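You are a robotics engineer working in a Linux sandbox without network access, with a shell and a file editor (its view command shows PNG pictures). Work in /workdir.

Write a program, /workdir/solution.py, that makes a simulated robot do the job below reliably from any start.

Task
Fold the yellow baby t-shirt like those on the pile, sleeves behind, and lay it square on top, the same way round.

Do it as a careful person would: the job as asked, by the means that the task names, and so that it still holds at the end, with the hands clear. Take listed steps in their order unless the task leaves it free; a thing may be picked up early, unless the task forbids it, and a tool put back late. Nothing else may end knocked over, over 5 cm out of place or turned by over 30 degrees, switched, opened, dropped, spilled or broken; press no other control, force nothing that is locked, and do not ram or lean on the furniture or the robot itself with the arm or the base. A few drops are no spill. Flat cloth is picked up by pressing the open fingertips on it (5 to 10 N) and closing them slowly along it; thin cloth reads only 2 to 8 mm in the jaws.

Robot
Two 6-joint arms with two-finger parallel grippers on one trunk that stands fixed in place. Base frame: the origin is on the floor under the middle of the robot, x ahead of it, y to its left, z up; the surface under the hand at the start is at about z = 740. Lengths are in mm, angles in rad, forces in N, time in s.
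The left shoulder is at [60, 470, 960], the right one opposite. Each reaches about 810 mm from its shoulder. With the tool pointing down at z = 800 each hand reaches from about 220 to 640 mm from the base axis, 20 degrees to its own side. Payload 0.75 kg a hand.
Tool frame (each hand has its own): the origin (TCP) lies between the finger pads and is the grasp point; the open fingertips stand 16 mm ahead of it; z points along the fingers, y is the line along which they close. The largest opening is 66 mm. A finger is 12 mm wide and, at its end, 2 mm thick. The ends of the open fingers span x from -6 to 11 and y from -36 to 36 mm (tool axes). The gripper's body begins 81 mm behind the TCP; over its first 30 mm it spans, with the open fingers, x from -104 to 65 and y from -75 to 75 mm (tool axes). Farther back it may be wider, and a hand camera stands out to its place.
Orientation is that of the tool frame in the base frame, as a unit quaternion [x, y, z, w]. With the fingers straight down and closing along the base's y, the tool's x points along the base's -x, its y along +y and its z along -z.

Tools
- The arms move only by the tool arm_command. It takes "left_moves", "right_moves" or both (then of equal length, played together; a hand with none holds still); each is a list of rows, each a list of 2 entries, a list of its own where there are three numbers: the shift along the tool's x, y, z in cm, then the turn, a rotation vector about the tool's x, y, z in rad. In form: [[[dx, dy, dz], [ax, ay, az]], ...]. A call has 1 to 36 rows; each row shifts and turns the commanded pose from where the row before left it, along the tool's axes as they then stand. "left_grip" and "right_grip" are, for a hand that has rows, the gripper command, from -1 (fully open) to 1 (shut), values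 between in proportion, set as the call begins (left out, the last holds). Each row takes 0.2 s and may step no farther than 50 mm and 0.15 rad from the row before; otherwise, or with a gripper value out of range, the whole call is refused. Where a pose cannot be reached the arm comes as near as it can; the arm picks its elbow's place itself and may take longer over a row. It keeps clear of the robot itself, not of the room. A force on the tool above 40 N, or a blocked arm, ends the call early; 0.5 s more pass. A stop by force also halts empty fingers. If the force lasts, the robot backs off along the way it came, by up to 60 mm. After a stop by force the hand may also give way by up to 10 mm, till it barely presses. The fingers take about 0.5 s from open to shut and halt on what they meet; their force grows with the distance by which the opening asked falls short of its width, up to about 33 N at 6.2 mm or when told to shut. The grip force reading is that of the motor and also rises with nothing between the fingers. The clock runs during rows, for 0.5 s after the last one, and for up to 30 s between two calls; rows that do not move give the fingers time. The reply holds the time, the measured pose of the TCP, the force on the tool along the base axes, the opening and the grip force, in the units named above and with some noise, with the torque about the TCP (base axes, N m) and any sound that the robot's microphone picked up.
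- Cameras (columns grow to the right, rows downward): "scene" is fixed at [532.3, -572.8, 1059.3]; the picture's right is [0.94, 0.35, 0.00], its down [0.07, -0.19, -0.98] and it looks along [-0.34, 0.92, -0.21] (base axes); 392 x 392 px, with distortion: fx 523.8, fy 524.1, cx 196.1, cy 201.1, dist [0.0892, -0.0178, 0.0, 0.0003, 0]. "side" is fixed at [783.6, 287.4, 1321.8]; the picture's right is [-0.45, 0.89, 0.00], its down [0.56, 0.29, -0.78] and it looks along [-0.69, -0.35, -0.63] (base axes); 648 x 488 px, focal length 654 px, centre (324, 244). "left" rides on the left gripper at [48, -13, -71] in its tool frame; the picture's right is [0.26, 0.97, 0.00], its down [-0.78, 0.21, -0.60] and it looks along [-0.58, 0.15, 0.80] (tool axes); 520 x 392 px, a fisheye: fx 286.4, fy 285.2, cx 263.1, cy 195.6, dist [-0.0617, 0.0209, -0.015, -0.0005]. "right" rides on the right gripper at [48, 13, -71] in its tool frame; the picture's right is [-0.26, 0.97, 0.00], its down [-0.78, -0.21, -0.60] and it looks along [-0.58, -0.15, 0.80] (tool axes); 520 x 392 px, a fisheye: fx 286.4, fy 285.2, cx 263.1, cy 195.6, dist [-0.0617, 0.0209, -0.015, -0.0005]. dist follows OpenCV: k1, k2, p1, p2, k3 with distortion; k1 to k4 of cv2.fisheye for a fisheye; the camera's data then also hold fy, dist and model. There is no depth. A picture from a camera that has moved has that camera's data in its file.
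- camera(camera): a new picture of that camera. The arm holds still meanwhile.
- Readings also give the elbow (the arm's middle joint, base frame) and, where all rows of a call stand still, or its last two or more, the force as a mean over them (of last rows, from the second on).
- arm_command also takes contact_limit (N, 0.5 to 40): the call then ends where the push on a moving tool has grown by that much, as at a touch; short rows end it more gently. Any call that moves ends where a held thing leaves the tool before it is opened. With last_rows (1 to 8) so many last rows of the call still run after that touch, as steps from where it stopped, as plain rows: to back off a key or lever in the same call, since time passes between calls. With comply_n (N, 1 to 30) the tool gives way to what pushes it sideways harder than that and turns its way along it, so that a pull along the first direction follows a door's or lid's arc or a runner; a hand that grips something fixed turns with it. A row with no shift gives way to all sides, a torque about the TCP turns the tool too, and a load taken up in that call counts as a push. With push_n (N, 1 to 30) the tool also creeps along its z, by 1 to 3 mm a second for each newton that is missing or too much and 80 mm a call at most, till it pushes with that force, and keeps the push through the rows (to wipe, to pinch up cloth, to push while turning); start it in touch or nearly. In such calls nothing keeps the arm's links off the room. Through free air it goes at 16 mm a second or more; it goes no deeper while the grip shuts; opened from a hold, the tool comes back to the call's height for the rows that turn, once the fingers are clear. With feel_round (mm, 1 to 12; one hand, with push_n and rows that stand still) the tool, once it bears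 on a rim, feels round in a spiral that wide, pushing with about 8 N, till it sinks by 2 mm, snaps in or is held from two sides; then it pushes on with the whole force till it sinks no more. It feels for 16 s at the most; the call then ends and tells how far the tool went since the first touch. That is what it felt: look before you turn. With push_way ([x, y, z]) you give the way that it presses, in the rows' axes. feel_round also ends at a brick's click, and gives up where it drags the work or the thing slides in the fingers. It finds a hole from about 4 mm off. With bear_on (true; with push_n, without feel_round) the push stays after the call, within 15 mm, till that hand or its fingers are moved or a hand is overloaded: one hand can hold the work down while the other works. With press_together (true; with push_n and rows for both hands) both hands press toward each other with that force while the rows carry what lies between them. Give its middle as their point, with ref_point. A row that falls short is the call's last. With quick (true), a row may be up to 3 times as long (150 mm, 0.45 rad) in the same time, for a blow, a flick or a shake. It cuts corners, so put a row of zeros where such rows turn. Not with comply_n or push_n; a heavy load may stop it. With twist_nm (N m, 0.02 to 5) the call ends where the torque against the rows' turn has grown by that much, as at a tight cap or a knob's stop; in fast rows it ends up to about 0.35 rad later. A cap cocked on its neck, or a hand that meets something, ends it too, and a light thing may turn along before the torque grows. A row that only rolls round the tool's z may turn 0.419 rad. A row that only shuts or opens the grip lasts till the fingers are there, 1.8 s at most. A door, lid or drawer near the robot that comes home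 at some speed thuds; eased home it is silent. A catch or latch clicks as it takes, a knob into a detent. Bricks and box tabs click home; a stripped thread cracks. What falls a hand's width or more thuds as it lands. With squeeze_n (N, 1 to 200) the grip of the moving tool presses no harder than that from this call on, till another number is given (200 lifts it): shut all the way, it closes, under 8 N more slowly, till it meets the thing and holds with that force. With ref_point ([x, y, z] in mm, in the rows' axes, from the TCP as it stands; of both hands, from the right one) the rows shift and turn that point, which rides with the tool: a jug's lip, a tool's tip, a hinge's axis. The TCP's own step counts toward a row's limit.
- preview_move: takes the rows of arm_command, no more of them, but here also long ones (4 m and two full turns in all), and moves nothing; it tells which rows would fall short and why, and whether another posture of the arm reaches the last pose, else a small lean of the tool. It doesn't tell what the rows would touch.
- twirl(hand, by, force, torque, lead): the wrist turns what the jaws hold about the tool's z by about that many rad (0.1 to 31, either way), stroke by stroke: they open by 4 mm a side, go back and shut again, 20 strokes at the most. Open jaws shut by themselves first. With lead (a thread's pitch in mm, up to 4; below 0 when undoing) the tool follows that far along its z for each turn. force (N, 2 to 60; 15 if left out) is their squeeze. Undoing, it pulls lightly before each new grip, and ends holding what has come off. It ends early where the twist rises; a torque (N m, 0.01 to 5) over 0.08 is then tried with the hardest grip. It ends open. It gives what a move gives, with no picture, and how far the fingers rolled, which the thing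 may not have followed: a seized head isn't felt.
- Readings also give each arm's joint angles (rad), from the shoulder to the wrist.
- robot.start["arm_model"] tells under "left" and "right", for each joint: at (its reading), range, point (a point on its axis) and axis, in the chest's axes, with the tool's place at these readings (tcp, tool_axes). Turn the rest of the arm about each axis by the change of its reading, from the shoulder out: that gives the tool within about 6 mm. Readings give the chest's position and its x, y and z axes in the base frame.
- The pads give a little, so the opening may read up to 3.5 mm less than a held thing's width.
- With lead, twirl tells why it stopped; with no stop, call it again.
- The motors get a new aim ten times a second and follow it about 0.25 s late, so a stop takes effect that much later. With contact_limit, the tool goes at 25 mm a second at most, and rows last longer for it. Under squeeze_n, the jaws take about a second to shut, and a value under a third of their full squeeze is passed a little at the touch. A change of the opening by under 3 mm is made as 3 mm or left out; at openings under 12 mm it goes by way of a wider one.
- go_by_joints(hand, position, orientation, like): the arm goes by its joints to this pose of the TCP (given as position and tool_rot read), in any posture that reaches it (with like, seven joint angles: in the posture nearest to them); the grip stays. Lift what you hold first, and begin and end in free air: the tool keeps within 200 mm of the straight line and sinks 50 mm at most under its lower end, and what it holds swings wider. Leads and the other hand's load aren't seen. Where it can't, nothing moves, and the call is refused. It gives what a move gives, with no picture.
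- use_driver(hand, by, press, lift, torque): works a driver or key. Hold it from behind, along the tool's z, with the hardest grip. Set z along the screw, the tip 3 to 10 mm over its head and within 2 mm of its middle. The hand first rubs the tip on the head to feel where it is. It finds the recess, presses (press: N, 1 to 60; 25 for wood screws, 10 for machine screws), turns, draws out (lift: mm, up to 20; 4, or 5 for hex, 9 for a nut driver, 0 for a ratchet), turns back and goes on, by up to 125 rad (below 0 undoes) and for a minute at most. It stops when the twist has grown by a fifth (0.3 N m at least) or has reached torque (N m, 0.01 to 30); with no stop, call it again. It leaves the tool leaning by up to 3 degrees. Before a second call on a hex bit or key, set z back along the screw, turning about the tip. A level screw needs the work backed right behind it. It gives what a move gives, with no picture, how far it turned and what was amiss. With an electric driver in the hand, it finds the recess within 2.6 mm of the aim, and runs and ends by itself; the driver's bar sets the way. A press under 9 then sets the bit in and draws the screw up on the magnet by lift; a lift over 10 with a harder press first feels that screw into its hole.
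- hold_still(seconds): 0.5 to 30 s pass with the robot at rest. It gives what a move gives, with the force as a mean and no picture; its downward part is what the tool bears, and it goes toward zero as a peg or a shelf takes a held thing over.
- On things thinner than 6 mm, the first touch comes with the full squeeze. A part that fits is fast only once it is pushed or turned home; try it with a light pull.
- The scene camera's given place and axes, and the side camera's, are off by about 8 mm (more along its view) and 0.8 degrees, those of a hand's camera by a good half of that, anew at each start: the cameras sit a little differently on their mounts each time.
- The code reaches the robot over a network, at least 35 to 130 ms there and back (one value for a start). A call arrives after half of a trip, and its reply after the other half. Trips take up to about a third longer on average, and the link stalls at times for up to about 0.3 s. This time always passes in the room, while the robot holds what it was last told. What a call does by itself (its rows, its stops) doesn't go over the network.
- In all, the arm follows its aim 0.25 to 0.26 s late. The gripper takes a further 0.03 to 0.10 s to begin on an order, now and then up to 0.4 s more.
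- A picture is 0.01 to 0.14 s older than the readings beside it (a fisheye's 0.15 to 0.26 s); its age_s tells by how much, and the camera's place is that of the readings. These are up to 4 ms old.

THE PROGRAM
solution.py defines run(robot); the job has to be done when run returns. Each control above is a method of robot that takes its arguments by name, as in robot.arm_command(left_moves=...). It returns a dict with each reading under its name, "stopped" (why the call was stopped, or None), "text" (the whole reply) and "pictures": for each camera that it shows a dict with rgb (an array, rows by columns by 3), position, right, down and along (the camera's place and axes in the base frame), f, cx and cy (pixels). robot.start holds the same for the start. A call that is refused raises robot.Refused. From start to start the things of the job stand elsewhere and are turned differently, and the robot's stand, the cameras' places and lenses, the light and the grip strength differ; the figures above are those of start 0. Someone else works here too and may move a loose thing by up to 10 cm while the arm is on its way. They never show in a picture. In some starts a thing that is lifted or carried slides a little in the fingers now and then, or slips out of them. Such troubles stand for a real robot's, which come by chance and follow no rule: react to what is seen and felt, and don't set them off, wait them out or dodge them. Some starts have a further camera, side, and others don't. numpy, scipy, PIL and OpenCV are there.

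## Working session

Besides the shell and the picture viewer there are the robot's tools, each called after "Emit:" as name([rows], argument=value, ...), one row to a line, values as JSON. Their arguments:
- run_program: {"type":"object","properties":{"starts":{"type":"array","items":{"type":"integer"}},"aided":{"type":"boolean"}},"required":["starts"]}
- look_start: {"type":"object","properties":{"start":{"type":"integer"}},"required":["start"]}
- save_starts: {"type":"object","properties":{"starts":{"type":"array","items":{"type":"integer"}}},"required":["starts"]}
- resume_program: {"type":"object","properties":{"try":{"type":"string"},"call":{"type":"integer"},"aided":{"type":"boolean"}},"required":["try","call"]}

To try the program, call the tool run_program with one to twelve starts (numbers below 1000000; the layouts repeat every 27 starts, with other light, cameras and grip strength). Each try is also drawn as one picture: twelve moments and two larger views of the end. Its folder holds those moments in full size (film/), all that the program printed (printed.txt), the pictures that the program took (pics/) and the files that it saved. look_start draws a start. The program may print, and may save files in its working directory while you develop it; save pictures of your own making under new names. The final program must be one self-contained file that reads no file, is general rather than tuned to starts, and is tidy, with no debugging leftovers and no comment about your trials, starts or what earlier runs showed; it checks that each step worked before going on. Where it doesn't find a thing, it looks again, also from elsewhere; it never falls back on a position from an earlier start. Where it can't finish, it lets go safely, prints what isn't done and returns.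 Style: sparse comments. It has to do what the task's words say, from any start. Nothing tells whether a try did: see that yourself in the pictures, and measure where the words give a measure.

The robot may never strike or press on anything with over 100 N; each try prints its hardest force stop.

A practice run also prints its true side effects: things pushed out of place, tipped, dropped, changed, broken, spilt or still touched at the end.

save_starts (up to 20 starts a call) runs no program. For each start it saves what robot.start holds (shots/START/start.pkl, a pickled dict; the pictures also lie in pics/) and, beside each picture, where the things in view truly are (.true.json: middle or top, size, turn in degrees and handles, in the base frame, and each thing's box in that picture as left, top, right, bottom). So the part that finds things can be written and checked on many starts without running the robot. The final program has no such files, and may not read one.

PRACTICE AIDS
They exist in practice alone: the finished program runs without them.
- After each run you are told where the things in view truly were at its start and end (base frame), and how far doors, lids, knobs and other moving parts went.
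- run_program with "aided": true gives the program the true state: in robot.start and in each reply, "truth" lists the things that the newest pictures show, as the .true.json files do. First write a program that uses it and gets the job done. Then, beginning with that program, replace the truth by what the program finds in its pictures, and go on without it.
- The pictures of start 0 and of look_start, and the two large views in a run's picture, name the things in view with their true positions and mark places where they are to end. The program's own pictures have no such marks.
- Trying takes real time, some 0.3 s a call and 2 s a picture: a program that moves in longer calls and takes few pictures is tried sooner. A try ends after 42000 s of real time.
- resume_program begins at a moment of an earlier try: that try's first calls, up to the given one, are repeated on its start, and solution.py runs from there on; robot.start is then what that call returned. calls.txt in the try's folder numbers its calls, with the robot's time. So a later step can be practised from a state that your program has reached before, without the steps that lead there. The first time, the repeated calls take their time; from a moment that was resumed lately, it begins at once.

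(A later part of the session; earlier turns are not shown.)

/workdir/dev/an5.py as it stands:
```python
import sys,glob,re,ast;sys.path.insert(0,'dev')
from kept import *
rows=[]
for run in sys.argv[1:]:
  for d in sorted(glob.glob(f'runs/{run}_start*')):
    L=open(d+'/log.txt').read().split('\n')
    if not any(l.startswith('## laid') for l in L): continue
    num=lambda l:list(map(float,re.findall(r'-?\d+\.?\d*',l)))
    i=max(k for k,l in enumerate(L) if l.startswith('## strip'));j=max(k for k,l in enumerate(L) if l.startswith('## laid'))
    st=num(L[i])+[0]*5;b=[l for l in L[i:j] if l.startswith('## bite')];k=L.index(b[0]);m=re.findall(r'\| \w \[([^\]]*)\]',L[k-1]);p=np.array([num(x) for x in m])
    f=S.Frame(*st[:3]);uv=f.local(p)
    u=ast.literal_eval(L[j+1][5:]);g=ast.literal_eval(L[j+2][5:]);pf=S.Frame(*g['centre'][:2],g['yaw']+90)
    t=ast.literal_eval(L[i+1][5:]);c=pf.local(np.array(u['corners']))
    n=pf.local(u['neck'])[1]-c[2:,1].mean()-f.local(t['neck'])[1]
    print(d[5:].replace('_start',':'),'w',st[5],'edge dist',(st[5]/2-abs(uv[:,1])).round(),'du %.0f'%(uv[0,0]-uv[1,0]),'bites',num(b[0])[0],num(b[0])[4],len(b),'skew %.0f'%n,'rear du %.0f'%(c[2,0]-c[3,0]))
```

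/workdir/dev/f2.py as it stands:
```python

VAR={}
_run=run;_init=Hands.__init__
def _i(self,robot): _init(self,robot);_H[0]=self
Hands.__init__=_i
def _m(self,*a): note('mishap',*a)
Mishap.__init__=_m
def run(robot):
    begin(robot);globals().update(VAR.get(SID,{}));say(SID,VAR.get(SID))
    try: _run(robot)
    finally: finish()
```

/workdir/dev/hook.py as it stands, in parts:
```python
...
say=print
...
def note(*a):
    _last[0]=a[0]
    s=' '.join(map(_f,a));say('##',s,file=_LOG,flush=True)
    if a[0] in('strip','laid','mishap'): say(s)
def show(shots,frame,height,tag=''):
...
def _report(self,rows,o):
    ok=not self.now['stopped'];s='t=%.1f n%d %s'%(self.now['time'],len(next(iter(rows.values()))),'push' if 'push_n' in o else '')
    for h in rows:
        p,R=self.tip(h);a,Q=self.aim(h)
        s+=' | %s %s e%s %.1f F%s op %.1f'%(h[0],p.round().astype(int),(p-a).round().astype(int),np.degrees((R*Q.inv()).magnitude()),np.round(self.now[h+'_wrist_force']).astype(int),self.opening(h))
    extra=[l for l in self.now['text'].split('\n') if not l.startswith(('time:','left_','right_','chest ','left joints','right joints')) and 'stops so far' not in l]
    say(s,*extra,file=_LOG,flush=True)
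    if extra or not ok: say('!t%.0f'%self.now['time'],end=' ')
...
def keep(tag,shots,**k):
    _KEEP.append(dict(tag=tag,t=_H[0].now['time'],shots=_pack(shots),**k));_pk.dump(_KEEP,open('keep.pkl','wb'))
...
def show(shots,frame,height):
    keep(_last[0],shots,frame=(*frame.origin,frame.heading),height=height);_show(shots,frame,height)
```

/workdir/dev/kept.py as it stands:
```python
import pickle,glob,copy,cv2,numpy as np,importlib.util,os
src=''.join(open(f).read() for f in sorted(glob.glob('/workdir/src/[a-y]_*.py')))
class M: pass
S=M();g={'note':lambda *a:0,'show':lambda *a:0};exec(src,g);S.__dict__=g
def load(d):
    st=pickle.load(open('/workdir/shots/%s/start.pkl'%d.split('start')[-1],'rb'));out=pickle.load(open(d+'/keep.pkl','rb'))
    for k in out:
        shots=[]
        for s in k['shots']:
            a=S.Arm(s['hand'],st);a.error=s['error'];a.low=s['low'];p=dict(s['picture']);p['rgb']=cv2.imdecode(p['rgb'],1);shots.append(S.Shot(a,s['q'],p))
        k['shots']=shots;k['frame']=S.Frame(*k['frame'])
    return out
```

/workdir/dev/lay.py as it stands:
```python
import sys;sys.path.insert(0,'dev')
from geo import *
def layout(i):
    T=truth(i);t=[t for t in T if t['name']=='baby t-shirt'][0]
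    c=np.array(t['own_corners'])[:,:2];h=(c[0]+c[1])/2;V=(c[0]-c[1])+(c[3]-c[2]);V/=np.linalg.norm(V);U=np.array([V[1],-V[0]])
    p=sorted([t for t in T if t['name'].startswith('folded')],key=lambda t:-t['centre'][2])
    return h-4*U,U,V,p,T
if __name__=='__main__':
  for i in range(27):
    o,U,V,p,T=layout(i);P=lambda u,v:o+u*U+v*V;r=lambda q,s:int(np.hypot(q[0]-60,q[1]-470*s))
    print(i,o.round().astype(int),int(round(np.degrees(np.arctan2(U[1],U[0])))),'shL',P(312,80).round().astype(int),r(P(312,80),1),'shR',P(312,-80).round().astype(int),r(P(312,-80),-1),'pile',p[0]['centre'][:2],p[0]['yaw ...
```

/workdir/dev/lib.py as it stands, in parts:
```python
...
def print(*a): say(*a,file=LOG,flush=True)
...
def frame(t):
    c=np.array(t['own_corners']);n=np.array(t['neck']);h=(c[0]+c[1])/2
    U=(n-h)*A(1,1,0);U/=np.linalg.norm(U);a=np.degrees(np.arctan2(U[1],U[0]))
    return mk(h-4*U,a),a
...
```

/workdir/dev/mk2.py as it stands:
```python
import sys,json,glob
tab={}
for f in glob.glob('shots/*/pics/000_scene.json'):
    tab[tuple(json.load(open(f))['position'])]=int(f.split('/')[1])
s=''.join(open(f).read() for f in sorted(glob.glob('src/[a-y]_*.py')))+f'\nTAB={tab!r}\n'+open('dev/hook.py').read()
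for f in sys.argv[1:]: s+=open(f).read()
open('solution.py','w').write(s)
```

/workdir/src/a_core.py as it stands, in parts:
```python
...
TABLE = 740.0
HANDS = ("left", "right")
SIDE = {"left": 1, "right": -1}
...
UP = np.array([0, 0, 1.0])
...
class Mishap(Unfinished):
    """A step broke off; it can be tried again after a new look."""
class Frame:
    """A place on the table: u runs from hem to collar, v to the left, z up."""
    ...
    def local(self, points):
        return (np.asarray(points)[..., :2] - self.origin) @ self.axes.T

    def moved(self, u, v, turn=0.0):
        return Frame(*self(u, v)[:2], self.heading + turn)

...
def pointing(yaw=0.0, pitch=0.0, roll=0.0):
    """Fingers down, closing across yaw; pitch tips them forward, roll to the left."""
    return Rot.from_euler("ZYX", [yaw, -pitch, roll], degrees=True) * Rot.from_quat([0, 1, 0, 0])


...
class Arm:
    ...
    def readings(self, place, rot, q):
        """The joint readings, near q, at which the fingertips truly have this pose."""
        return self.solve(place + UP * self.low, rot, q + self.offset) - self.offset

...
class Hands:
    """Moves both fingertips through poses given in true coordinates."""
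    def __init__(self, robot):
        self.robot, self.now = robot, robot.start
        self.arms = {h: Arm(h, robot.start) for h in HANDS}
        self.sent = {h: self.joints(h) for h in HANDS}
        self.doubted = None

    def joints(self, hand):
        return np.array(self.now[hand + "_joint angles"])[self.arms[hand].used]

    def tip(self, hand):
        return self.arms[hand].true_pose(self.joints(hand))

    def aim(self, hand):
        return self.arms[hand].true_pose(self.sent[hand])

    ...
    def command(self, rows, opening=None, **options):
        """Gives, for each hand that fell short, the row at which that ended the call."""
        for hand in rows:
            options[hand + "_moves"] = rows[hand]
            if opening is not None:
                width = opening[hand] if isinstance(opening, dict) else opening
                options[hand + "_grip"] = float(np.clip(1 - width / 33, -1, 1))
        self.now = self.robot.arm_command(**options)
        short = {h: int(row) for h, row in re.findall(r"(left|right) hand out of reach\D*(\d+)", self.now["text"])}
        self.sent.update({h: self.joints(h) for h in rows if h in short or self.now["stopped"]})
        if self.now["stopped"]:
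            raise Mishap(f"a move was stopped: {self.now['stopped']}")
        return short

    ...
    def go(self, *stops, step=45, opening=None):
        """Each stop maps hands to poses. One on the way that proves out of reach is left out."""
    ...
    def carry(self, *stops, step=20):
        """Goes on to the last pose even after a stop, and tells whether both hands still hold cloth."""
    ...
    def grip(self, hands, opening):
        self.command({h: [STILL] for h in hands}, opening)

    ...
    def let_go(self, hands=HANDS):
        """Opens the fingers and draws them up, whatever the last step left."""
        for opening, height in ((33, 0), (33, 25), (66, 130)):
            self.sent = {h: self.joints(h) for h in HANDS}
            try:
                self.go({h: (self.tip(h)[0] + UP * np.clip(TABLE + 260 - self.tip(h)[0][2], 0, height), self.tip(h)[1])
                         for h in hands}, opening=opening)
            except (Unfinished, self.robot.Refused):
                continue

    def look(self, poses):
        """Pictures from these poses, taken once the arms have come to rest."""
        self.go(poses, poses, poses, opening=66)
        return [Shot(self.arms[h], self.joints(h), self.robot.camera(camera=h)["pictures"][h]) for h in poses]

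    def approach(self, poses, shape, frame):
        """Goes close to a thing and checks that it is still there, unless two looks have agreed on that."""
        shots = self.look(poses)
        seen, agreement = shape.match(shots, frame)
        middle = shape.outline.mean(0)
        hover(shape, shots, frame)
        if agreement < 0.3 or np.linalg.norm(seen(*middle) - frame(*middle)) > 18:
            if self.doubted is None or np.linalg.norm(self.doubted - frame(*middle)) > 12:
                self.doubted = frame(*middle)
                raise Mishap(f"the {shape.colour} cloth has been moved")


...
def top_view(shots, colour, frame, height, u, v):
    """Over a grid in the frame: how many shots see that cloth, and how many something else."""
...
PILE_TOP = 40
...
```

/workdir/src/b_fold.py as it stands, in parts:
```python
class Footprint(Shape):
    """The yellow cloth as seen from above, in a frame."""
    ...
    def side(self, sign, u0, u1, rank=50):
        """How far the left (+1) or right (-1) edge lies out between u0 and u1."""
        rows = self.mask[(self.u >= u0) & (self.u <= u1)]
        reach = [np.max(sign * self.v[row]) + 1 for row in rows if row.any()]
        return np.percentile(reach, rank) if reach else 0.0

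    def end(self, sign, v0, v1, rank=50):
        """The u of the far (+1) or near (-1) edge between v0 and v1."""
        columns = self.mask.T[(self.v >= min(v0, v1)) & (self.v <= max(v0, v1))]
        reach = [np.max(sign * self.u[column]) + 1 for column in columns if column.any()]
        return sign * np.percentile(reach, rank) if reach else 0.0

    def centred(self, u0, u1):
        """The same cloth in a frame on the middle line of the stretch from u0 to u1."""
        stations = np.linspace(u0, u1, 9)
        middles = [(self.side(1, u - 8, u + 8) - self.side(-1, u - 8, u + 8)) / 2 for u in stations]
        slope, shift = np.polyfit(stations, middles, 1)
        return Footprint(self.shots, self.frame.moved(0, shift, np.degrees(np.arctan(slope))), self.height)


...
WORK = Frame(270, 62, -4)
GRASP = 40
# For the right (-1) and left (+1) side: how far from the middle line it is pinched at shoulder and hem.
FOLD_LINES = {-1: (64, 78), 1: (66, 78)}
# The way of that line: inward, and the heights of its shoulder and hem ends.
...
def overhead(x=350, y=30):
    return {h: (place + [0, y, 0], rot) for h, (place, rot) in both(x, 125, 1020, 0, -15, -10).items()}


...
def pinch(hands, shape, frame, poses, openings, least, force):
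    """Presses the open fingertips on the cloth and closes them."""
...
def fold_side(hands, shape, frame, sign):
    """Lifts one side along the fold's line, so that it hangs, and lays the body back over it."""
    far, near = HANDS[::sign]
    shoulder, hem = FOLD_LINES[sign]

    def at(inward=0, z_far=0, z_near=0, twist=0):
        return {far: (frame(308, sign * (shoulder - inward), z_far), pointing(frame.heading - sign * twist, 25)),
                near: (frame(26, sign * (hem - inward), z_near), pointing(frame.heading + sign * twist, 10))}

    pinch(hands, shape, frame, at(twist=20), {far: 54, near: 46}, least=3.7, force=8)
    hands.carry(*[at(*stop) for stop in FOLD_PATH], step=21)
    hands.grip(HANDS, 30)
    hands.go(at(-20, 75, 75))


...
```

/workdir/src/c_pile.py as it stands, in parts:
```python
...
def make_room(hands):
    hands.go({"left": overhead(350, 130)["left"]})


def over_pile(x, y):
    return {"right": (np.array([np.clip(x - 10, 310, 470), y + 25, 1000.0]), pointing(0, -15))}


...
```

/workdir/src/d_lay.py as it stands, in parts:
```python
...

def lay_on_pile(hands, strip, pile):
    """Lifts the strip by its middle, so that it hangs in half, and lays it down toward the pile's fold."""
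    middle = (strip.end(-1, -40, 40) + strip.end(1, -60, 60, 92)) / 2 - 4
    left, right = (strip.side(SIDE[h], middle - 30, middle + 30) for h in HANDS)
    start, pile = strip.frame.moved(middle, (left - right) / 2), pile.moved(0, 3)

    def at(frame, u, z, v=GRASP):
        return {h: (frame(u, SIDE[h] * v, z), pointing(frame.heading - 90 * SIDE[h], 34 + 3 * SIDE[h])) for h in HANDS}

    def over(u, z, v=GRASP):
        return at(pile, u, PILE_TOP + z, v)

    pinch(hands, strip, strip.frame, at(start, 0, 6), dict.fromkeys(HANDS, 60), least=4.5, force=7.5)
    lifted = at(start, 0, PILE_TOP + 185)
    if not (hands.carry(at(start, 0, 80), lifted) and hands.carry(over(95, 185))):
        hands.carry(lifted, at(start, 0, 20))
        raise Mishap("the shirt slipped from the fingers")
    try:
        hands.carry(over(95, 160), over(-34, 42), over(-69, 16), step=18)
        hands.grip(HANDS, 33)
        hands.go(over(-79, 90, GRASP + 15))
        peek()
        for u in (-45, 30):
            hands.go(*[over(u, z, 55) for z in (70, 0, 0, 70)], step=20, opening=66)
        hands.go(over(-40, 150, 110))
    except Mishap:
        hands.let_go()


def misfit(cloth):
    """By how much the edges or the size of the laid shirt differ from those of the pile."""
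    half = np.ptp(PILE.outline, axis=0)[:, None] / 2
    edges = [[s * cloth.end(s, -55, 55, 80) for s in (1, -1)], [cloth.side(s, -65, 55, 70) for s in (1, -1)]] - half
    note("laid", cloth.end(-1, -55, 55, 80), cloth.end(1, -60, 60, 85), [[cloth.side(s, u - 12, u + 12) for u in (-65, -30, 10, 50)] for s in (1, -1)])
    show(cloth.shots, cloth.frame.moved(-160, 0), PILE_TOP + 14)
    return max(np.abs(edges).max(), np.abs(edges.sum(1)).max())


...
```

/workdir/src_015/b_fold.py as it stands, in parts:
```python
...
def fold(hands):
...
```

```bash
cd /workdir && cp -r src src_023 && python3 - <<'E'
def sub(f,a,b):
    s=open(f).read();assert s.count(a)==1,(f,a,s.count(a));open(f,'w').write(s.replace(a,b))
A='src/a_core.py';D='src/d_lay.py'
sub(A,'''            self.sent = {h: self.joints(h) for h in HANDS}
            try:
                self.go({h: (self.tip(h)[0] + UP * np.clip(TABLE + 260 - self.tip(h)[0][2], 0, height), self.tip(h)[1])
                         for h in hands}, opening=opening)
''','''            aims = {h: self.aim(h) for h in hands}
            try:
                self.go({h: (place + UP * np.clip(TABLE + 260 - place[2], 0, height), rot)
                         for h, (place, rot) in aims.items()}, opening=opening)
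''')
sub(A,'((33, 0), (33, 25), (66, 130))','((33, 0), (33, 40), (66, 120))')
sub(A,'agreement < 0.3 or','agreement < 0.2 or')
sub(D,'''    start, pile = strip.frame.moved(middle, (left - right) / 2), pile.moved(0, 3)
''','''    start, pile = strip.frame.moved(middle, (left - right) / 2 + M["dv"], M["turn"]), pile.moved(0, 3)
''')
sub(D,'''pointing(frame.heading - 90 * SIDE[h], 34 + 3 * SIDE[h])) for h in HANDS}''','''pointing(frame.heading - 90 * SIDE[h], 34 + 3 * SIDE[h], M[h])) for h in HANDS}''')
sub(D,'dict.fromkeys(HANDS, 60), least=4.5, force=7.5','dict.fromkeys(HANDS, M["open"]), least=M["least"], force=M["force"]')
sub(D,'\ndef lay_on_pile','\nM = dict(dv=0, turn=0, left=0, right=0, open=60, force=7.5, least=4.5)\n\n\ndef lay_on_pile')
s=open('dev/hook.py').read()
s=s.replace("s+=' | %s %s e%s %.1f F%s op %.1f'%(h[0],p.round().astype(int),(p-a).round().astype(int),np.degrees((R*Q.inv()).magnitude()),","s+=' | %s %s lv %.1f F%s op %.1f'%(h[0],p.round().astype(int),np.degrees(R.apply([0,1,0])[2]),")
s+='''
_go=Hands.go
def _go2(self,*st,**k):
    _go(self,*st,**k);say('      e',*[(self.tip(h)[0]-self.aim(h)[0]).round().astype(int) for h in st[0]],file=_LOG,flush=True)
Hands.go=_go2
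'''
open('dev/hook.py','w').write(s)
E
cat > dev/mkr.py <<'E'
# mkr.py 'list of variants' tries...  : resume build for the middle pinch
import sys,pickle,re,subprocess,numpy as np
ST={}
for d in sys.argv[2:]:
    K=pickle.load(open(f'runs/{d}/keep.pkl','rb'));t=[k['tag'] for k in K];k=K[t.index('strip')]
    calls=[l.split() for l in open(f'runs/{d}/calls.txt') if l[0].isdigit()]
    c=[c for c in calls if c[3]=='arm_command' and abs(float(c[1])-k['t'])<0.16][0];print(d,c)
    ST[round(k['t'],1)]=dict(name=d,arms={s['hand']:(s['error'].tolist(),float(s['low'])) for s in k['shots']},strip=tuple(map(float,k['frame'])),pile=tuple(map(float,K[t.index('laid')]['frame'])))
open('/tmp/r.py','w').write(f'''
ST={ST!r}
VARS={sys.argv[1]}
def run(robot):
    global SID,GRASP
    import copy,pickle,os
    st=ST[min(ST,key=lambda t:abs(t-robot.start['time']))];SID=st['name']
    s0=pickle.load(open('/workdir/shots/%s/start.pkl'%SID.split('start')[1],'rb'))
    for k in ('arm_model','chest position','pictures'):
        if not robot.start.get(k): robot.start[k]=s0[k]
    f='/workdir/dev/counter_'+SID;n=len(open(f).read()) if os.path.exists(f) else 0;open(f,'a').write('x')
    v=VARS[n%len(VARS)];M.update(v);GRASP=v.get('g',GRASP);say(v);say('## var',v,file=_LOG)
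    hands=_H[0]=Hands(robot)
    for h,(e,low) in st['arms'].items():
        a=hands.arms[h];a.error=np.array(e);a.low=low;hands.sent[h]=a.readings(*overhead()[h],hands.sent[h])
    strip=Footprint(hands.look(overhead()),Frame(*st['strip']),9).centred(40,300);pile=Frame(*st['pile']).moved(160,0)
    note("strip", strip.frame, [sum(strip.side(s, u - 15, u + 15) for s in (1, -1)) for u in (25, 100, 180, 250, 310)]);show(strip.shots,strip.frame,9)
    lay_on_pile(hands,strip,pile);make_room(hands)
    misfit(Footprint(hands.look(over_pile(*pile.origin)),pile,PILE_TOP+14))
''')
subprocess.run('rm -f dev/counter_*;python3 dev/mk2.py /tmp/r.py',shell=True)
E
python3 - <<'E'
import sys;sys.path.insert(0,'/workdir/dev')
from kept import *
for r in (0,3): print(r,S.pointing(90,31,r).apply([0,30,0]).round(1), S.pointing(-90,37,r).apply([0,30,0]).round(1))
E
python3 dev/mkr.py "[dict(),dict(right=-4),dict(open=46),dict(force=10),dict(g=45,dv=2)]" 023_start85 023_start87 023_start83
```

```text
0 [-30.   0.   0.] [30.  0.  0.]
3 [-30.   -0.8   1.3] [30.   0.9  1.3]
023_start85 ['52', '79.8', 's', 'arm_command']
023_start87 ['74', '122.4', 's', 'arm_command']
023_start83 ['69', '107.6', 's', 'arm_command']
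```

Emit:
resume_program(try="023_start85", call=52, aided=true)

```text
start 85: the program ran to its end; ended at 119 s after 24 calls; force stops 0; side effects: baby pile was pushed out of place; picture: runs/024_start85/film.png
truly, at the start (base frame, mm): baby t-shirt middle [441.0, 34.0, 742.0], its own corners (two of the hem, then the upper outer ends) [[265.0, 176.0, 742.0], [253.0, -93.0, 744.0], [519.0, -179.0, 743.0], [537.0, 239.0, 743.0]], the middle of its top edge [601.0, 27.0, 742.0], 100% lying open; folded baby t-shirt middle [477.0, -348.0, 770.0], turned -72.0 degrees; folded baby t-shirt middle [478.0, -351.0, 750.0], turned -75.0 degrees
truly, at the end (base frame, mm): baby t-shirt middle [344.0, -149.0, 794.0], its own corners (two of the hem, then the upper outer ends) [[396.0, -84.0, 787.0], [390.0, -170.0, 787.0], [370.0, -146.0, 797.0], [407.0, -172.0, 797.0]], the middle of its top edge [436.0, -134.0, 781.0], 28% lying open; folded baby t-shirt middle [348.0, -146.0, 770.0], turned -78.0 degrees; folded baby t-shirt middle [348.0, -145.0, 750.0], turned -81.0 degrees
{}
strip <274 40 -3.1> [136 130 126 124 130]
laid -97 91 [[67 69 71 79] [65 75 81 75]]
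```

Emit:
resume_program(try="023_start85", call=52, aided=true)

```text
start 85: the program ran to its end; ended at 122 s after 24 calls; force stops 0; side effects: baby pile was pushed out of place; picture: runs/025_start85/film.png
truly, at the start (base frame, mm): baby t-shirt middle [441.0, 34.0, 742.0], its own corners (two of the hem, then the upper outer ends) [[265.0, 176.0, 742.0], [253.0, -93.0, 744.0], [519.0, -179.0, 743.0], [537.0, 239.0, 743.0]], the middle of its top edge [601.0, 27.0, 742.0], 100% lying open; folded baby t-shirt middle [477.0, -348.0, 770.0], turned -72.0 degrees; folded baby t-shirt middle [478.0, -351.0, 750.0], turned -75.0 degrees
truly, at the end (base frame, mm): baby t-shirt middle [351.0, -152.0, 796.0], its own corners (two of the hem, then the upper outer ends) [[409.0, -96.0, 788.0], [409.0, -177.0, 791.0], [384.0, -144.0, 789.0], [409.0, -180.0, 800.0]], the middle of its top edge [442.0, -148.0, 778.0], 28% lying open; folded baby t-shirt middle [348.0, -146.0, 770.0], turned -78.0 degrees; folded baby t-shirt middle [348.0, -145.0, 750.0], turned -81.0 degrees
{'right': -4}
strip <274 39 -2.9> [134 128 126 124 130]
laid -89 93 [[66 65 63 71] [69 75 87 93]]
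```

Emit:
resume_program(try="023_start85", call=52, aided=true)

```text
start 85: the program ran to its end; ended at 121 s after 24 calls; force stops 0; side effects: baby pile was pushed out of place; picture: runs/026_start85/film.png
truly, at the start (base frame, mm): baby t-shirt middle [441.0, 34.0, 742.0], its own corners (two of the hem, then the upper outer ends) [[265.0, 176.0, 742.0], [253.0, -93.0, 744.0], [519.0, -179.0, 743.0], [537.0, 239.0, 743.0]], the middle of its top edge [601.0, 27.0, 742.0], 100% lying open; folded baby t-shirt middle [477.0, -348.0, 770.0], turned -72.0 degrees; folded baby t-shirt middle [478.0, -351.0, 750.0], turned -75.0 degrees
truly, at the end (base frame, mm): baby t-shirt middle [349.0, -149.0, 794.0], its own corners (two of the hem, then the upper outer ends) [[390.0, -80.0, 791.0], [392.0, -190.0, 790.0], [376.0, -147.0, 789.0], [414.0, -171.0, 793.0]], the middle of its top edge [444.0, -145.0, 776.0], 29% lying open; folded baby t-shirt middle [348.0, -146.0, 770.0], turned -78.0 degrees; folded baby t-shirt middle [348.0, -145.0, 750.0], turned -81.0 degrees
{'open': 46}
strip <274 39 -2.9> [134 128 126 124 130]
laid -93 97 [[71 69 75 79] [67 75 83 85]]
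```

Emit:
resume_program(try="023_start85", call=52, aided=true)

```text
start 85: the program ran to its end; ended at 121 s after 24 calls; force stops 0; side effects: baby pile was pushed out of place; picture: runs/027_start85/film.png
truly, at the start (base frame, mm): baby t-shirt middle [441.0, 34.0, 742.0], its own corners (two of the hem, then the upper outer ends) [[265.0, 176.0, 742.0], [253.0, -93.0, 744.0], [519.0, -179.0, 743.0], [537.0, 239.0, 743.0]], the middle of its top edge [601.0, 27.0, 742.0], 100% lying open; folded baby t-shirt middle [477.0, -348.0, 770.0], turned -72.0 degrees; folded baby t-shirt middle [478.0, -351.0, 750.0], turned -75.0 degrees
truly, at the end (base frame, mm): baby t-shirt middle [343.0, -149.0, 794.0], its own corners (two of the hem, then the upper outer ends) [[409.0, -78.0, 785.0], [399.0, -187.0, 788.0], [388.0, -151.0, 786.0], [400.0, -173.0, 797.0]], the middle of its top edge [431.0, -133.0, 782.0], 27% lying open; folded baby t-shirt middle [348.0, -146.0, 770.0], turned -78.0 degrees; folded baby t-shirt middle [348.0, -145.0, 750.0], turned -81.0 degrees
{'force': 10}
strip <274 39 -2.9> [134 128 126 124 130]
laid -95 87 [[71 71 73 79] [67 73 79 79]]
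```

Emit:
resume_program(try="023_start85", call=52, aided=true)

```text
start 85: the program ran to its end; ended at 140 s after 34 calls; force stops 0; side effects: baby pile was pushed out of place; picture: runs/028_start85/film.png
truly, at the start (base frame, mm): baby t-shirt middle [441.0, 34.0, 742.0], its own corners (two of the hem, then the upper outer ends) [[265.0, 176.0, 742.0], [253.0, -93.0, 744.0], [519.0, -179.0, 743.0], [537.0, 239.0, 743.0]], the middle of its top edge [601.0, 27.0, 742.0], 100% lying open; folded baby t-shirt middle [477.0, -348.0, 770.0], turned -72.0 degrees; folded baby t-shirt middle [478.0, -351.0, 750.0], turned -75.0 degrees
truly, at the end (base frame, mm): baby t-shirt middle [345.0, -152.0, 794.0], its own corners (two of the hem, then the upper outer ends) [[390.0, -70.0, 784.0], [392.0, -191.0, 788.0], [376.0, -147.0, 790.0], [418.0, -167.0, 790.0]], the middle of its top edge [444.0, -150.0, 779.0], 29% lying open; folded baby t-shirt middle [348.0, -146.0, 770.0], turned -79.0 degrees; folded baby t-shirt middle [347.0, -145.0, 750.0], turned -81.0 degrees
{'g': 45, 'dv': 2}
strip <274 39 -2.9> [134 128 126 124 130]
laid -97 93 [[66 67 69 75] [69 77 85 91]]
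```

```bash
cd /workdir; python3 dev/an5.py 024 025 026 027 028; grep -A14 "## hover" runs/024_start85/log.txt | cut -c1-150; grep -A12 "## strip" runs/023_start85/log.txt | grep -v "  T" | cut -c1-150
```

```text
024:85 w 126.0 edge dist [22. 21.] du 3 bites 4.8 6.7 1 skew -4 rear du 16
025:85 w 126.0 edge dist [20. 20.] du 2 bites 6.3 5.0 1 skew -18 rear du 22
026:85 w 126.0 edge dist [21. 20.] du 1 bites 5.5 8.2 1 skew -20 rear du 21
027:85 w 126.0 edge dist [22. 23.] du 2 bites 7.3 6.7 1 skew -3 rear du 17
028:85 w 126.0 edge dist [14. 18.] du 2 bites 4.2 6.5 3 skew -18 rear du 23
## hover yellow 0.54 [-2.7 7.5] -2.3
t=87.1 n3  | l [436  70 762] lv 0.3 F[-2  0  2] op 60.1 | r [432 -12 770] lv 0.0 F[-3 -3  3] op 60.1
      e [-5 -3  4] [-5  1 12]
t=88.0 n1  | l [438  76 757] lv -0.2 F[-6  2  2] op 60.1 | r [435 -12 765] lv 0.1 F[-5 -4  2] op 60.1
      e [-3  3  1] [-2  0  9]
t=90.2 n8 push | l [442  73 744] lv 0.1 F[-5  3 10] op 60.1 | r [436 -11 745] lv -0.1 F[-4 -3  6] op 60.1
t=92.6 n1  | l [446  72 745] lv 0.9 F[-1  0  6] op 4.8 | r [439 -11 744] lv -0.3 F[-3 -3  5] op 6.7
## bite l:[4.8 [2.3 1.8 -0.75]] r:[6.7 [-0.91 -1.6 -1.6]]
t=95.8 n13  | l [443  75 952] lv -1.3 F[ 0  0 -3] op 4.8 | r [436 -12 954] lv 1.2 F[ 1  1 -3] op 6.5
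      e [ -1   5 -13] [ -3  -3 -11]
## held [4.8 6.5]
t=98.1 n8  | l [438 -79 964] lv 0.3 F[-8 10 -3] op 4.8 | r [ 455 -166  962] lv 0.9 F[ 6  3 -1] op 6.5
      e [ 3  6 -1] [ 2 -3 -3]
## held [4.8 6.5]
t=101.7 n15  | l [ 283 -119  802] lv 0.9 F[ 1 -1  2] op 4.8 | r [ 298 -202  801] lv 0.1 F[ 4  2 -2] op 6.5
## strip <274 40 -3.1> [136 130 126 122 130]
t=84.4 n17  | l [434  74 831] e[  84  -81 -189] 102.0 F[-6  3  1] op 65.9 | r [430 -14 837] e[  80   81 -183] 95.4 F[-5 -3  2] op 65.9
## hover yellow 0.52 [-3.0 6.4] -2.0
t=86.1 n3  | l [438  71 762] e[ -3  -2 -69] 0.4 F[-2  1  3] op 60.1 | r [434 -10 769] e[ -3   2 -62] 0.7 F[0 1 1] op 60.1
t=86.9 n1  | l [438  74 759] e[0 2 1] 0.4 F[-5  3  2] op 60.1 | r [435 -12 766] e[ 1 -2  8] 0.6 F[-2 -1  2] op 60.1
t=89.1 n8 push | l [441  70 744] e[  0  -3 -12] 0.4 F[-5  4  9] op 59.8 | r [434 -12 744] e[ -3   0 -12] 0.8 F[-4 -2  6] op 60.1
t=94.7 n1  | l [443  70 745] e[ 2 -4 13] 0.8 F[-3  1  7] op 6.9 | r [435 -11 744] e[-2  1 12] 1.0 F[-3 -3  6] op 6.7
## bite l:[6.9 [-0.80 -1.1 -0.87]] r:[6.7 [-4.4 -2.1 -1.6]]
t=97.9 n13  | l [443  73 951] e[  2  -1 219] 1.5 F[ 0  1 -3] op 6.5 | r [434 -15 953] e[ -3  -3 221] 1.6 F[ 0  1 -3] op 6.5
## held [6.5 6.5]
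```

```bash
cd /workdir && cat > dev/an6.py <<'E'
import sys,glob,re,ast;sys.path.insert(0,'dev')
from kept import *
def duck(shot,frame,h):
    u=np.arange(170,300,1.);v=np.arange(-55,55,1.)
    c,o=S.top_view([shot],'yellow',frame,h,u,v)
    n,lab,st,cen=cv2.connectedComponentsWithStats((o>0).astype('u1'));k=1+np.argmax(st[1:,4]) if n>1 else 0
    return np.array([170+cen[k][1],cen[k][0]-55,170+np.percentile(np.nonzero(lab==k)[0],2)])
R=[]
for run in sys.argv[1:]:
  for d in sorted(glob.glob(f'runs/{run}_start*')):
    L=open(d+'/log.txt').read().split('\n')
    if not any(l.startswith('## laid') for l in L): continue
    num=lambda l:list(map(float,re.findall(r'-?\d+\.?\d*',l)))
    i=max(k for k,l in enumerate(L) if l.startswith('## strip'));j=max(k for k,l in enumerate(L) if l.startswith('## laid'))
    st=num(L[i])+[0]*5;b=[l for l in L[i:j] if l.startswith('## bite')];k=L.index(b[0]);m=re.findall(r'\| \w \[([^\]]*)\]',L[k-1]);p=np.array([num(x) for x in m])
    f=S.Frame(*st[:3]);uv=f.local(p)
    u=ast.literal_eval(L[j+1][5:]);g=ast.literal_eval(L[j+2][5:]);pf=S.Frame(*g['centre'][:2],g['yaw']+90)
    t=ast.literal_eval(L[i+1][5:]);c=pf.local(np.array(u['corners']))
    n=pf.local(u['neck'])[1]-c[2:,1].mean()-f.local(t['neck'])[1]
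    K=load(d);tags=[k['tag'] for k in K];s=tags.index('strip');hv=K[s+1]['shots']
    D=[duck(x,f,15) for x in hv];la=K[tags.index('laid')];fp=S.Footprint(la['shots'],la['frame'].moved(160,0),54)
    ang=np.degrees(np.arctan((fp.end(-1,-55,-30)-fp.end(-1,30,55))/85))
    R.append([uv[0,0]-uv[1,0],(D[1]-D[0])[2],(D[1]-D[0])[0],ang,n,len(b),la['frame'].heading-pf.heading])
    print(d[5:].replace('_start',':'),'du %.0f'%R[-1][0],'duck r-l',(D[1]-D[0]).round(),'rear ang %.0f'%ang,'skew %.0f'%n,len(b),'pile err %.1f'%R[-1][-1])
R=np.array(R);R=R[R[:,5]==1];print(np.corrcoef(R[:,:5].T).round(2),R.mean(0).round(1),R.std(0).round(1))
E
python3 dev/an6.py 019 021 023
```

```text
019:30 du 5 duck r-l [ 0.  5. -1.] rear ang -5 skew -12 1 pile err 1.3
019:32 du 1 duck r-l [1. 7. 2.] rear ang -5 skew -6 1 pile err 1.3
019:33 du 4 duck r-l [2. 9. 0.] rear ang -4 skew -3 1 pile err 1.4
019:35 du 2 duck r-l [-1. 11.  0.] rear ang -7 skew -3 1 pile err 1.5
019:36 du 5 duck r-l [-2.  2. -3.] rear ang -7 skew -4 1 pile err 1.6
019:39 du 0 duck r-l [ 2. -3.  3.] rear ang -7 skew -36 1 pile err 1.5
019:42 du 6 duck r-l [ 5. 14.  4.] rear ang -11 skew 5 1 pile err 1.2
019:43 du 3 duck r-l [-6. 19.  0.] rear ang -7 skew -1 1 pile err 1.9
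019:44 du 1 duck r-l [-4.  8.  0.] rear ang 0 skew 9 1 pile err 1.2
019:47 du 9 duck r-l [4. 6. 1.] rear ang -9 skew -29 3 pile err 2.6
019:49 du 5 duck r-l [-6.  4. -6.] rear ang -1 skew 4 1 pile err 1.3
019:50 du 3 duck r-l [ 6. -5.  3.] rear ang -3 skew -12 1 pile err 0.7
021:54 du 1 duck r-l [-11.   7.  -6.] rear ang -3 skew 5 1 pile err 1.4
021:55 du -3 duck r-l [-6. 10.  0.] rear ang -1 skew 10 1 pile err 2.0
021:56 du -6 duck r-l [ 1. 16.  2.] rear ang -1 skew -33 3 pile err 1.8
021:58 du 5 duck r-l [ 1. 13.  1.] rear ang -12 skew -18 1 pile err 1.4
021:61 du 4 duck r-l [-2.  5.  0.] rear ang 0 skew 8 1 pile err 1.0
021:64 du -1 duck r-l [ 1. 14.  0.] rear ang 0 skew 3 1 pile err 2.8
021:68 du -4 duck r-l [-3. 17. -1.] rear ang -4 skew -28 3 pile err 0.9
021:72 du 2 duck r-l [-1. 10. -3.] rear ang -5 skew 4 1 pile err 1.2
021:73 du 1 duck r-l [-0.  9. -1.] rear ang 1 skew -1 1 pile err 1.2
021:79 du -0 duck r-l [ 4. 10.  0.] rear ang -1 skew -17 2 pile err 1.9
021:80 du 4 duck r-l [-0. 16. -1.] rear ang -5 skew -6 2 pile err 1.6
023:81 du 5 duck r-l [-3. 15. -2.] rear ang -4 skew 0 1 pile err 1.3
023:82 du 4 duck r-l [ 3. 19.  2.] rear ang -3 skew 1 1 pile err 1.6
023:83 du -5 duck r-l [ 7. 16.  5.] rear ang 3 skew -17 3 pile err 1.5
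023:84 du -1 duck r-l [-2.  8. -1.] rear ang -4 skew -7 1 pile err 0.9
023:85 du 4 duck r-l [ 4. 15.  0.] rear ang -13 skew -24 1 pile err 1.0
023:86 du 3 duck r-l [ 3. 10.  1.] rear ang -4 skew 6 1 pile err 1.2
023:87 du -3 duck r-l [-1. 12.  0.] rear ang -5 skew -15 1 pile err 1.0
023:88 du 0 duck r-l [9. 7. 2.] rear ang -3 skew 12 1 pile err 0.9
023:89 du -2 duck r-l [ 1. 19.  3.] rear ang -3 skew 5 1 pile err 0.8
023:90 du 3 duck r-l [-5. 11. -2.] rear ang -1 skew 4 1 pile err 1.0
023:94 du -0 duck r-l [-1. 10.  0.] rear ang -1 skew 7 1 pile err 1.7
023:95 du 3 duck r-l [ 3. -1.  2.] rear ang -7 skew 2 1 pile err 0.7
[[ 1.   -0.1   0.12 -0.39 -0.1 ]
 [-0.1   1.    0.75 -0.25 -0.2 ]
 [ 0.12  0.75  1.   -0.3  -0.21]
 [-0.39 -0.25 -0.3   1.    0.58]
 [-0.1  -0.2  -0.21  0.58  1.  ]] [ 2.1 -0.1 -0.3 -4.3 -1.9  1.   1.3] [ 2.5  2.4  4.   3.5 10.7  0.   0.4]
```

```bash
cd /workdir && python3 - <<'E'
def sub(f,a,b):
    s=open(f).read();assert s.count(a)==1,(f,a,s.count(a));open(f,'w').write(s.replace(a,b))
B='src/b_fold.py';D='src/d_lay.py'
s=open(D).read();i=s.index('M = dict');j=s.index('def misfit')
s=s[:i]+'''M = dict(force=9, inset=24)


def lay_on_pile(hands, strip, pile):
    """Lifts the strip by its middle, so that it hangs in half, and lays it down toward the pile's fold."""
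    middle = (strip.end(-1, -40, 40) + strip.end(1, -60, 60, 92)) / 2 - 4
    left, right = (strip.side(SIDE[h], middle - 30, middle + 30) for h in HANDS)
    start = strip.frame.moved(middle, (left - right) / 2 + 1)
    spread = np.clip((left + right) / 2 - M["inset"], 38, 54)

    def at(frame, z, v=spread):
        return {h: (frame(0, SIDE[h] * v, z), pointing(frame.heading - 90 * SIDE[h], 35 + 3 * SIDE[h])) for h in HANDS}

    def over(u, z, v=spread):
        return at(pile.moved(u, 3, 3), PILE_TOP + z, v)

    pinch(hands, strip, strip.frame, at(start, 6), dict.fromkeys(HANDS, 60), least=4.5, force=M["force"])
    lifted = at(start, PILE_TOP + 185)
    if not (hands.carry(at(start, 80), lifted) and hands.carry(over(97, 185))):
        hands.carry(lifted, at(start, 20))
        raise Mishap("the shirt slipped from the fingers")
    try:
        hands.carry(over(97, 160), over(-32, 42), over(-66, 16), step=18)
        hands.grip(HANDS, 33)
        hands.go(over(-76, 90, spread + 15))
        for u in (-45, 30):
            hands.go(*[over(u, z, 55) for z in (70, 0, 0, 70)], step=20, opening=66)
        hands.go(over(-40, 150, 110))
    except Mishap:
        hands.let_go()


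'''+s[j:]
open(D,'w').write(s)
sub(B,'GRASP = 40\n','')
sub(B,'{-1: (64, 78), 1: (66, 78)}','{-1: (70, 75), 1: (73, 80)}')
sub(B,'''    shoulder, hem = FOLD_LINES[sign]
''','''    shoulder, hem = FOLD_LINES[sign]
    if sign > 0:
        # The second fold makes up for a first one that came out narrow or wide.
        hem += np.clip(0.4 * (58 - shape.side(-1, 10, 60)), -7, 6)
''')
open('dev/v7.py','w').write('''
def _L(a,b,c,d,f,i): return dict(FOLD_LINES={-1:(a,b),1:(c,d)},M=dict(force=f,inset=i))
VAR={96:_L(70,75,73,80,7.5,24),97:_L(70,75,73,80,10,24),98:_L(70,75,73,80,7.5,24),99:_L(70,75,73,80,10,24),100:_L(70,75,73,80,7.5,24),101:_L(70,75,73,80,10,24),
102:_L(74,74,77,79,7.5,24),103:_L(74,74,77,79,10,24),104:_L(74,74,77,79,7.5,24),105:_L(74,74,77,79,10,24),106:_L(74,74,77,79,7.5,24),107:_L(74,74,77,79,10,24)}
''')
E
sed -i 's/say(SID,VAR.get(SID))/say(SID,VAR.get(SID),file=_LOG)/' dev/f2.py
```

```text
(no output)
```

Emit:
save_starts(starts=[96,97,98,99,100,101,102,103,104,105,106,107])

```text
shots/96: start.pkl, pics/000_scene.true.json, pics/000_right.true.json, pics/000_left.true.json, pics/000_side.true.json
shots/97: start.pkl, pics/000_scene.true.json, pics/000_right.true.json, pics/000_left.true.json, pics/000_side.true.json
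shots/98: start.pkl, pics/000_scene.true.json, pics/000_right.true.json, pics/000_left.true.json, pics/000_side.true.json
shots/99: start.pkl, pics/000_scene.true.json, pics/000_right.true.json, pics/000_left.true.json, pics/000_side.true.json
shots/100: start.pkl, pics/000_scene.true.json, pics/000_right.true.json, pics/000_left.true.json, pics/000_side.true.json
shots/101: start.pkl, pics/000_scene.true.json, pics/000_right.true.json, pics/000_left.true.json, pics/000_side.true.json
shots/102: start.pkl, pics/000_scene.true.json, pics/000_right.true.json, pics/000_left.true.json, pics/000_side.true.json
shots/103: start.pkl, pics/000_scene.true.json, pics/000_right.true.json, pics/000_left.true.json, pics/000_side.true.json
shots/104: start.pkl, pics/000_scene.true.json, pics/000_right.true.json, pics/000_left.true.json, pics/000_side.true.json
shots/105: start.pkl, pics/000_scene.true.json, pics/000_right.true.json, pics/000_left.true.json, pics/000_side.true.json
shots/106: start.pkl, pics/000_scene.true.json, pics/000_right.true.json, pics/000_left.true.json, pics/000_side.true.json
shots/107: start.pkl, pics/000_scene.true.json, pics/000_right.true.json, pics/000_left.true.json, pics/000_side.true.json
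```

```bash
cd /workdir && python3 dev/mk2.py dev/f2.py dev/v7.py && for s in 96 103; do python3 dev/mock.py $s 2>&1 | tail -9; head -1 /tmp/mock/log.txt; done
```

```text
push <380 -259 -19.0> <377 -151 9.0> 90 -19
strip <266 50 -3.8> [142 142 146 146 146]
laid -93 85 [[79 79 79 79] [79 79 79 79]]
The shirt lies folded on the pile, within 8 mm of its edges and size.
push <376 -150 9.1> <375 -259 -19.0> -90 19
time 128.60000000000002
worst 0.05565591767547426
96 {'FOLD_LINES': {-1: (70, 75), 1: (73, 80)}, 'M': {'force': 7.5, 'inset': 24}}
push <322 -307 15.0> <342 -146 1.0> 90 6
strip <268 49 -3.9> [142 142 146 146 144]
laid -93 85 [[79 79 79 79] [79 79 79 79]]
The shirt lies folded on the pile, within 8 mm of its edges and size.
push <342 -146 1.0> <322 -307 15.0> -90 -6
time 130.00000000000003
worst 0.052777019479729986
103 {'FOLD_LINES': {-1: (74, 74), 1: (77, 79)}, 'M': {'force': 10, 'inset': 24}}
```

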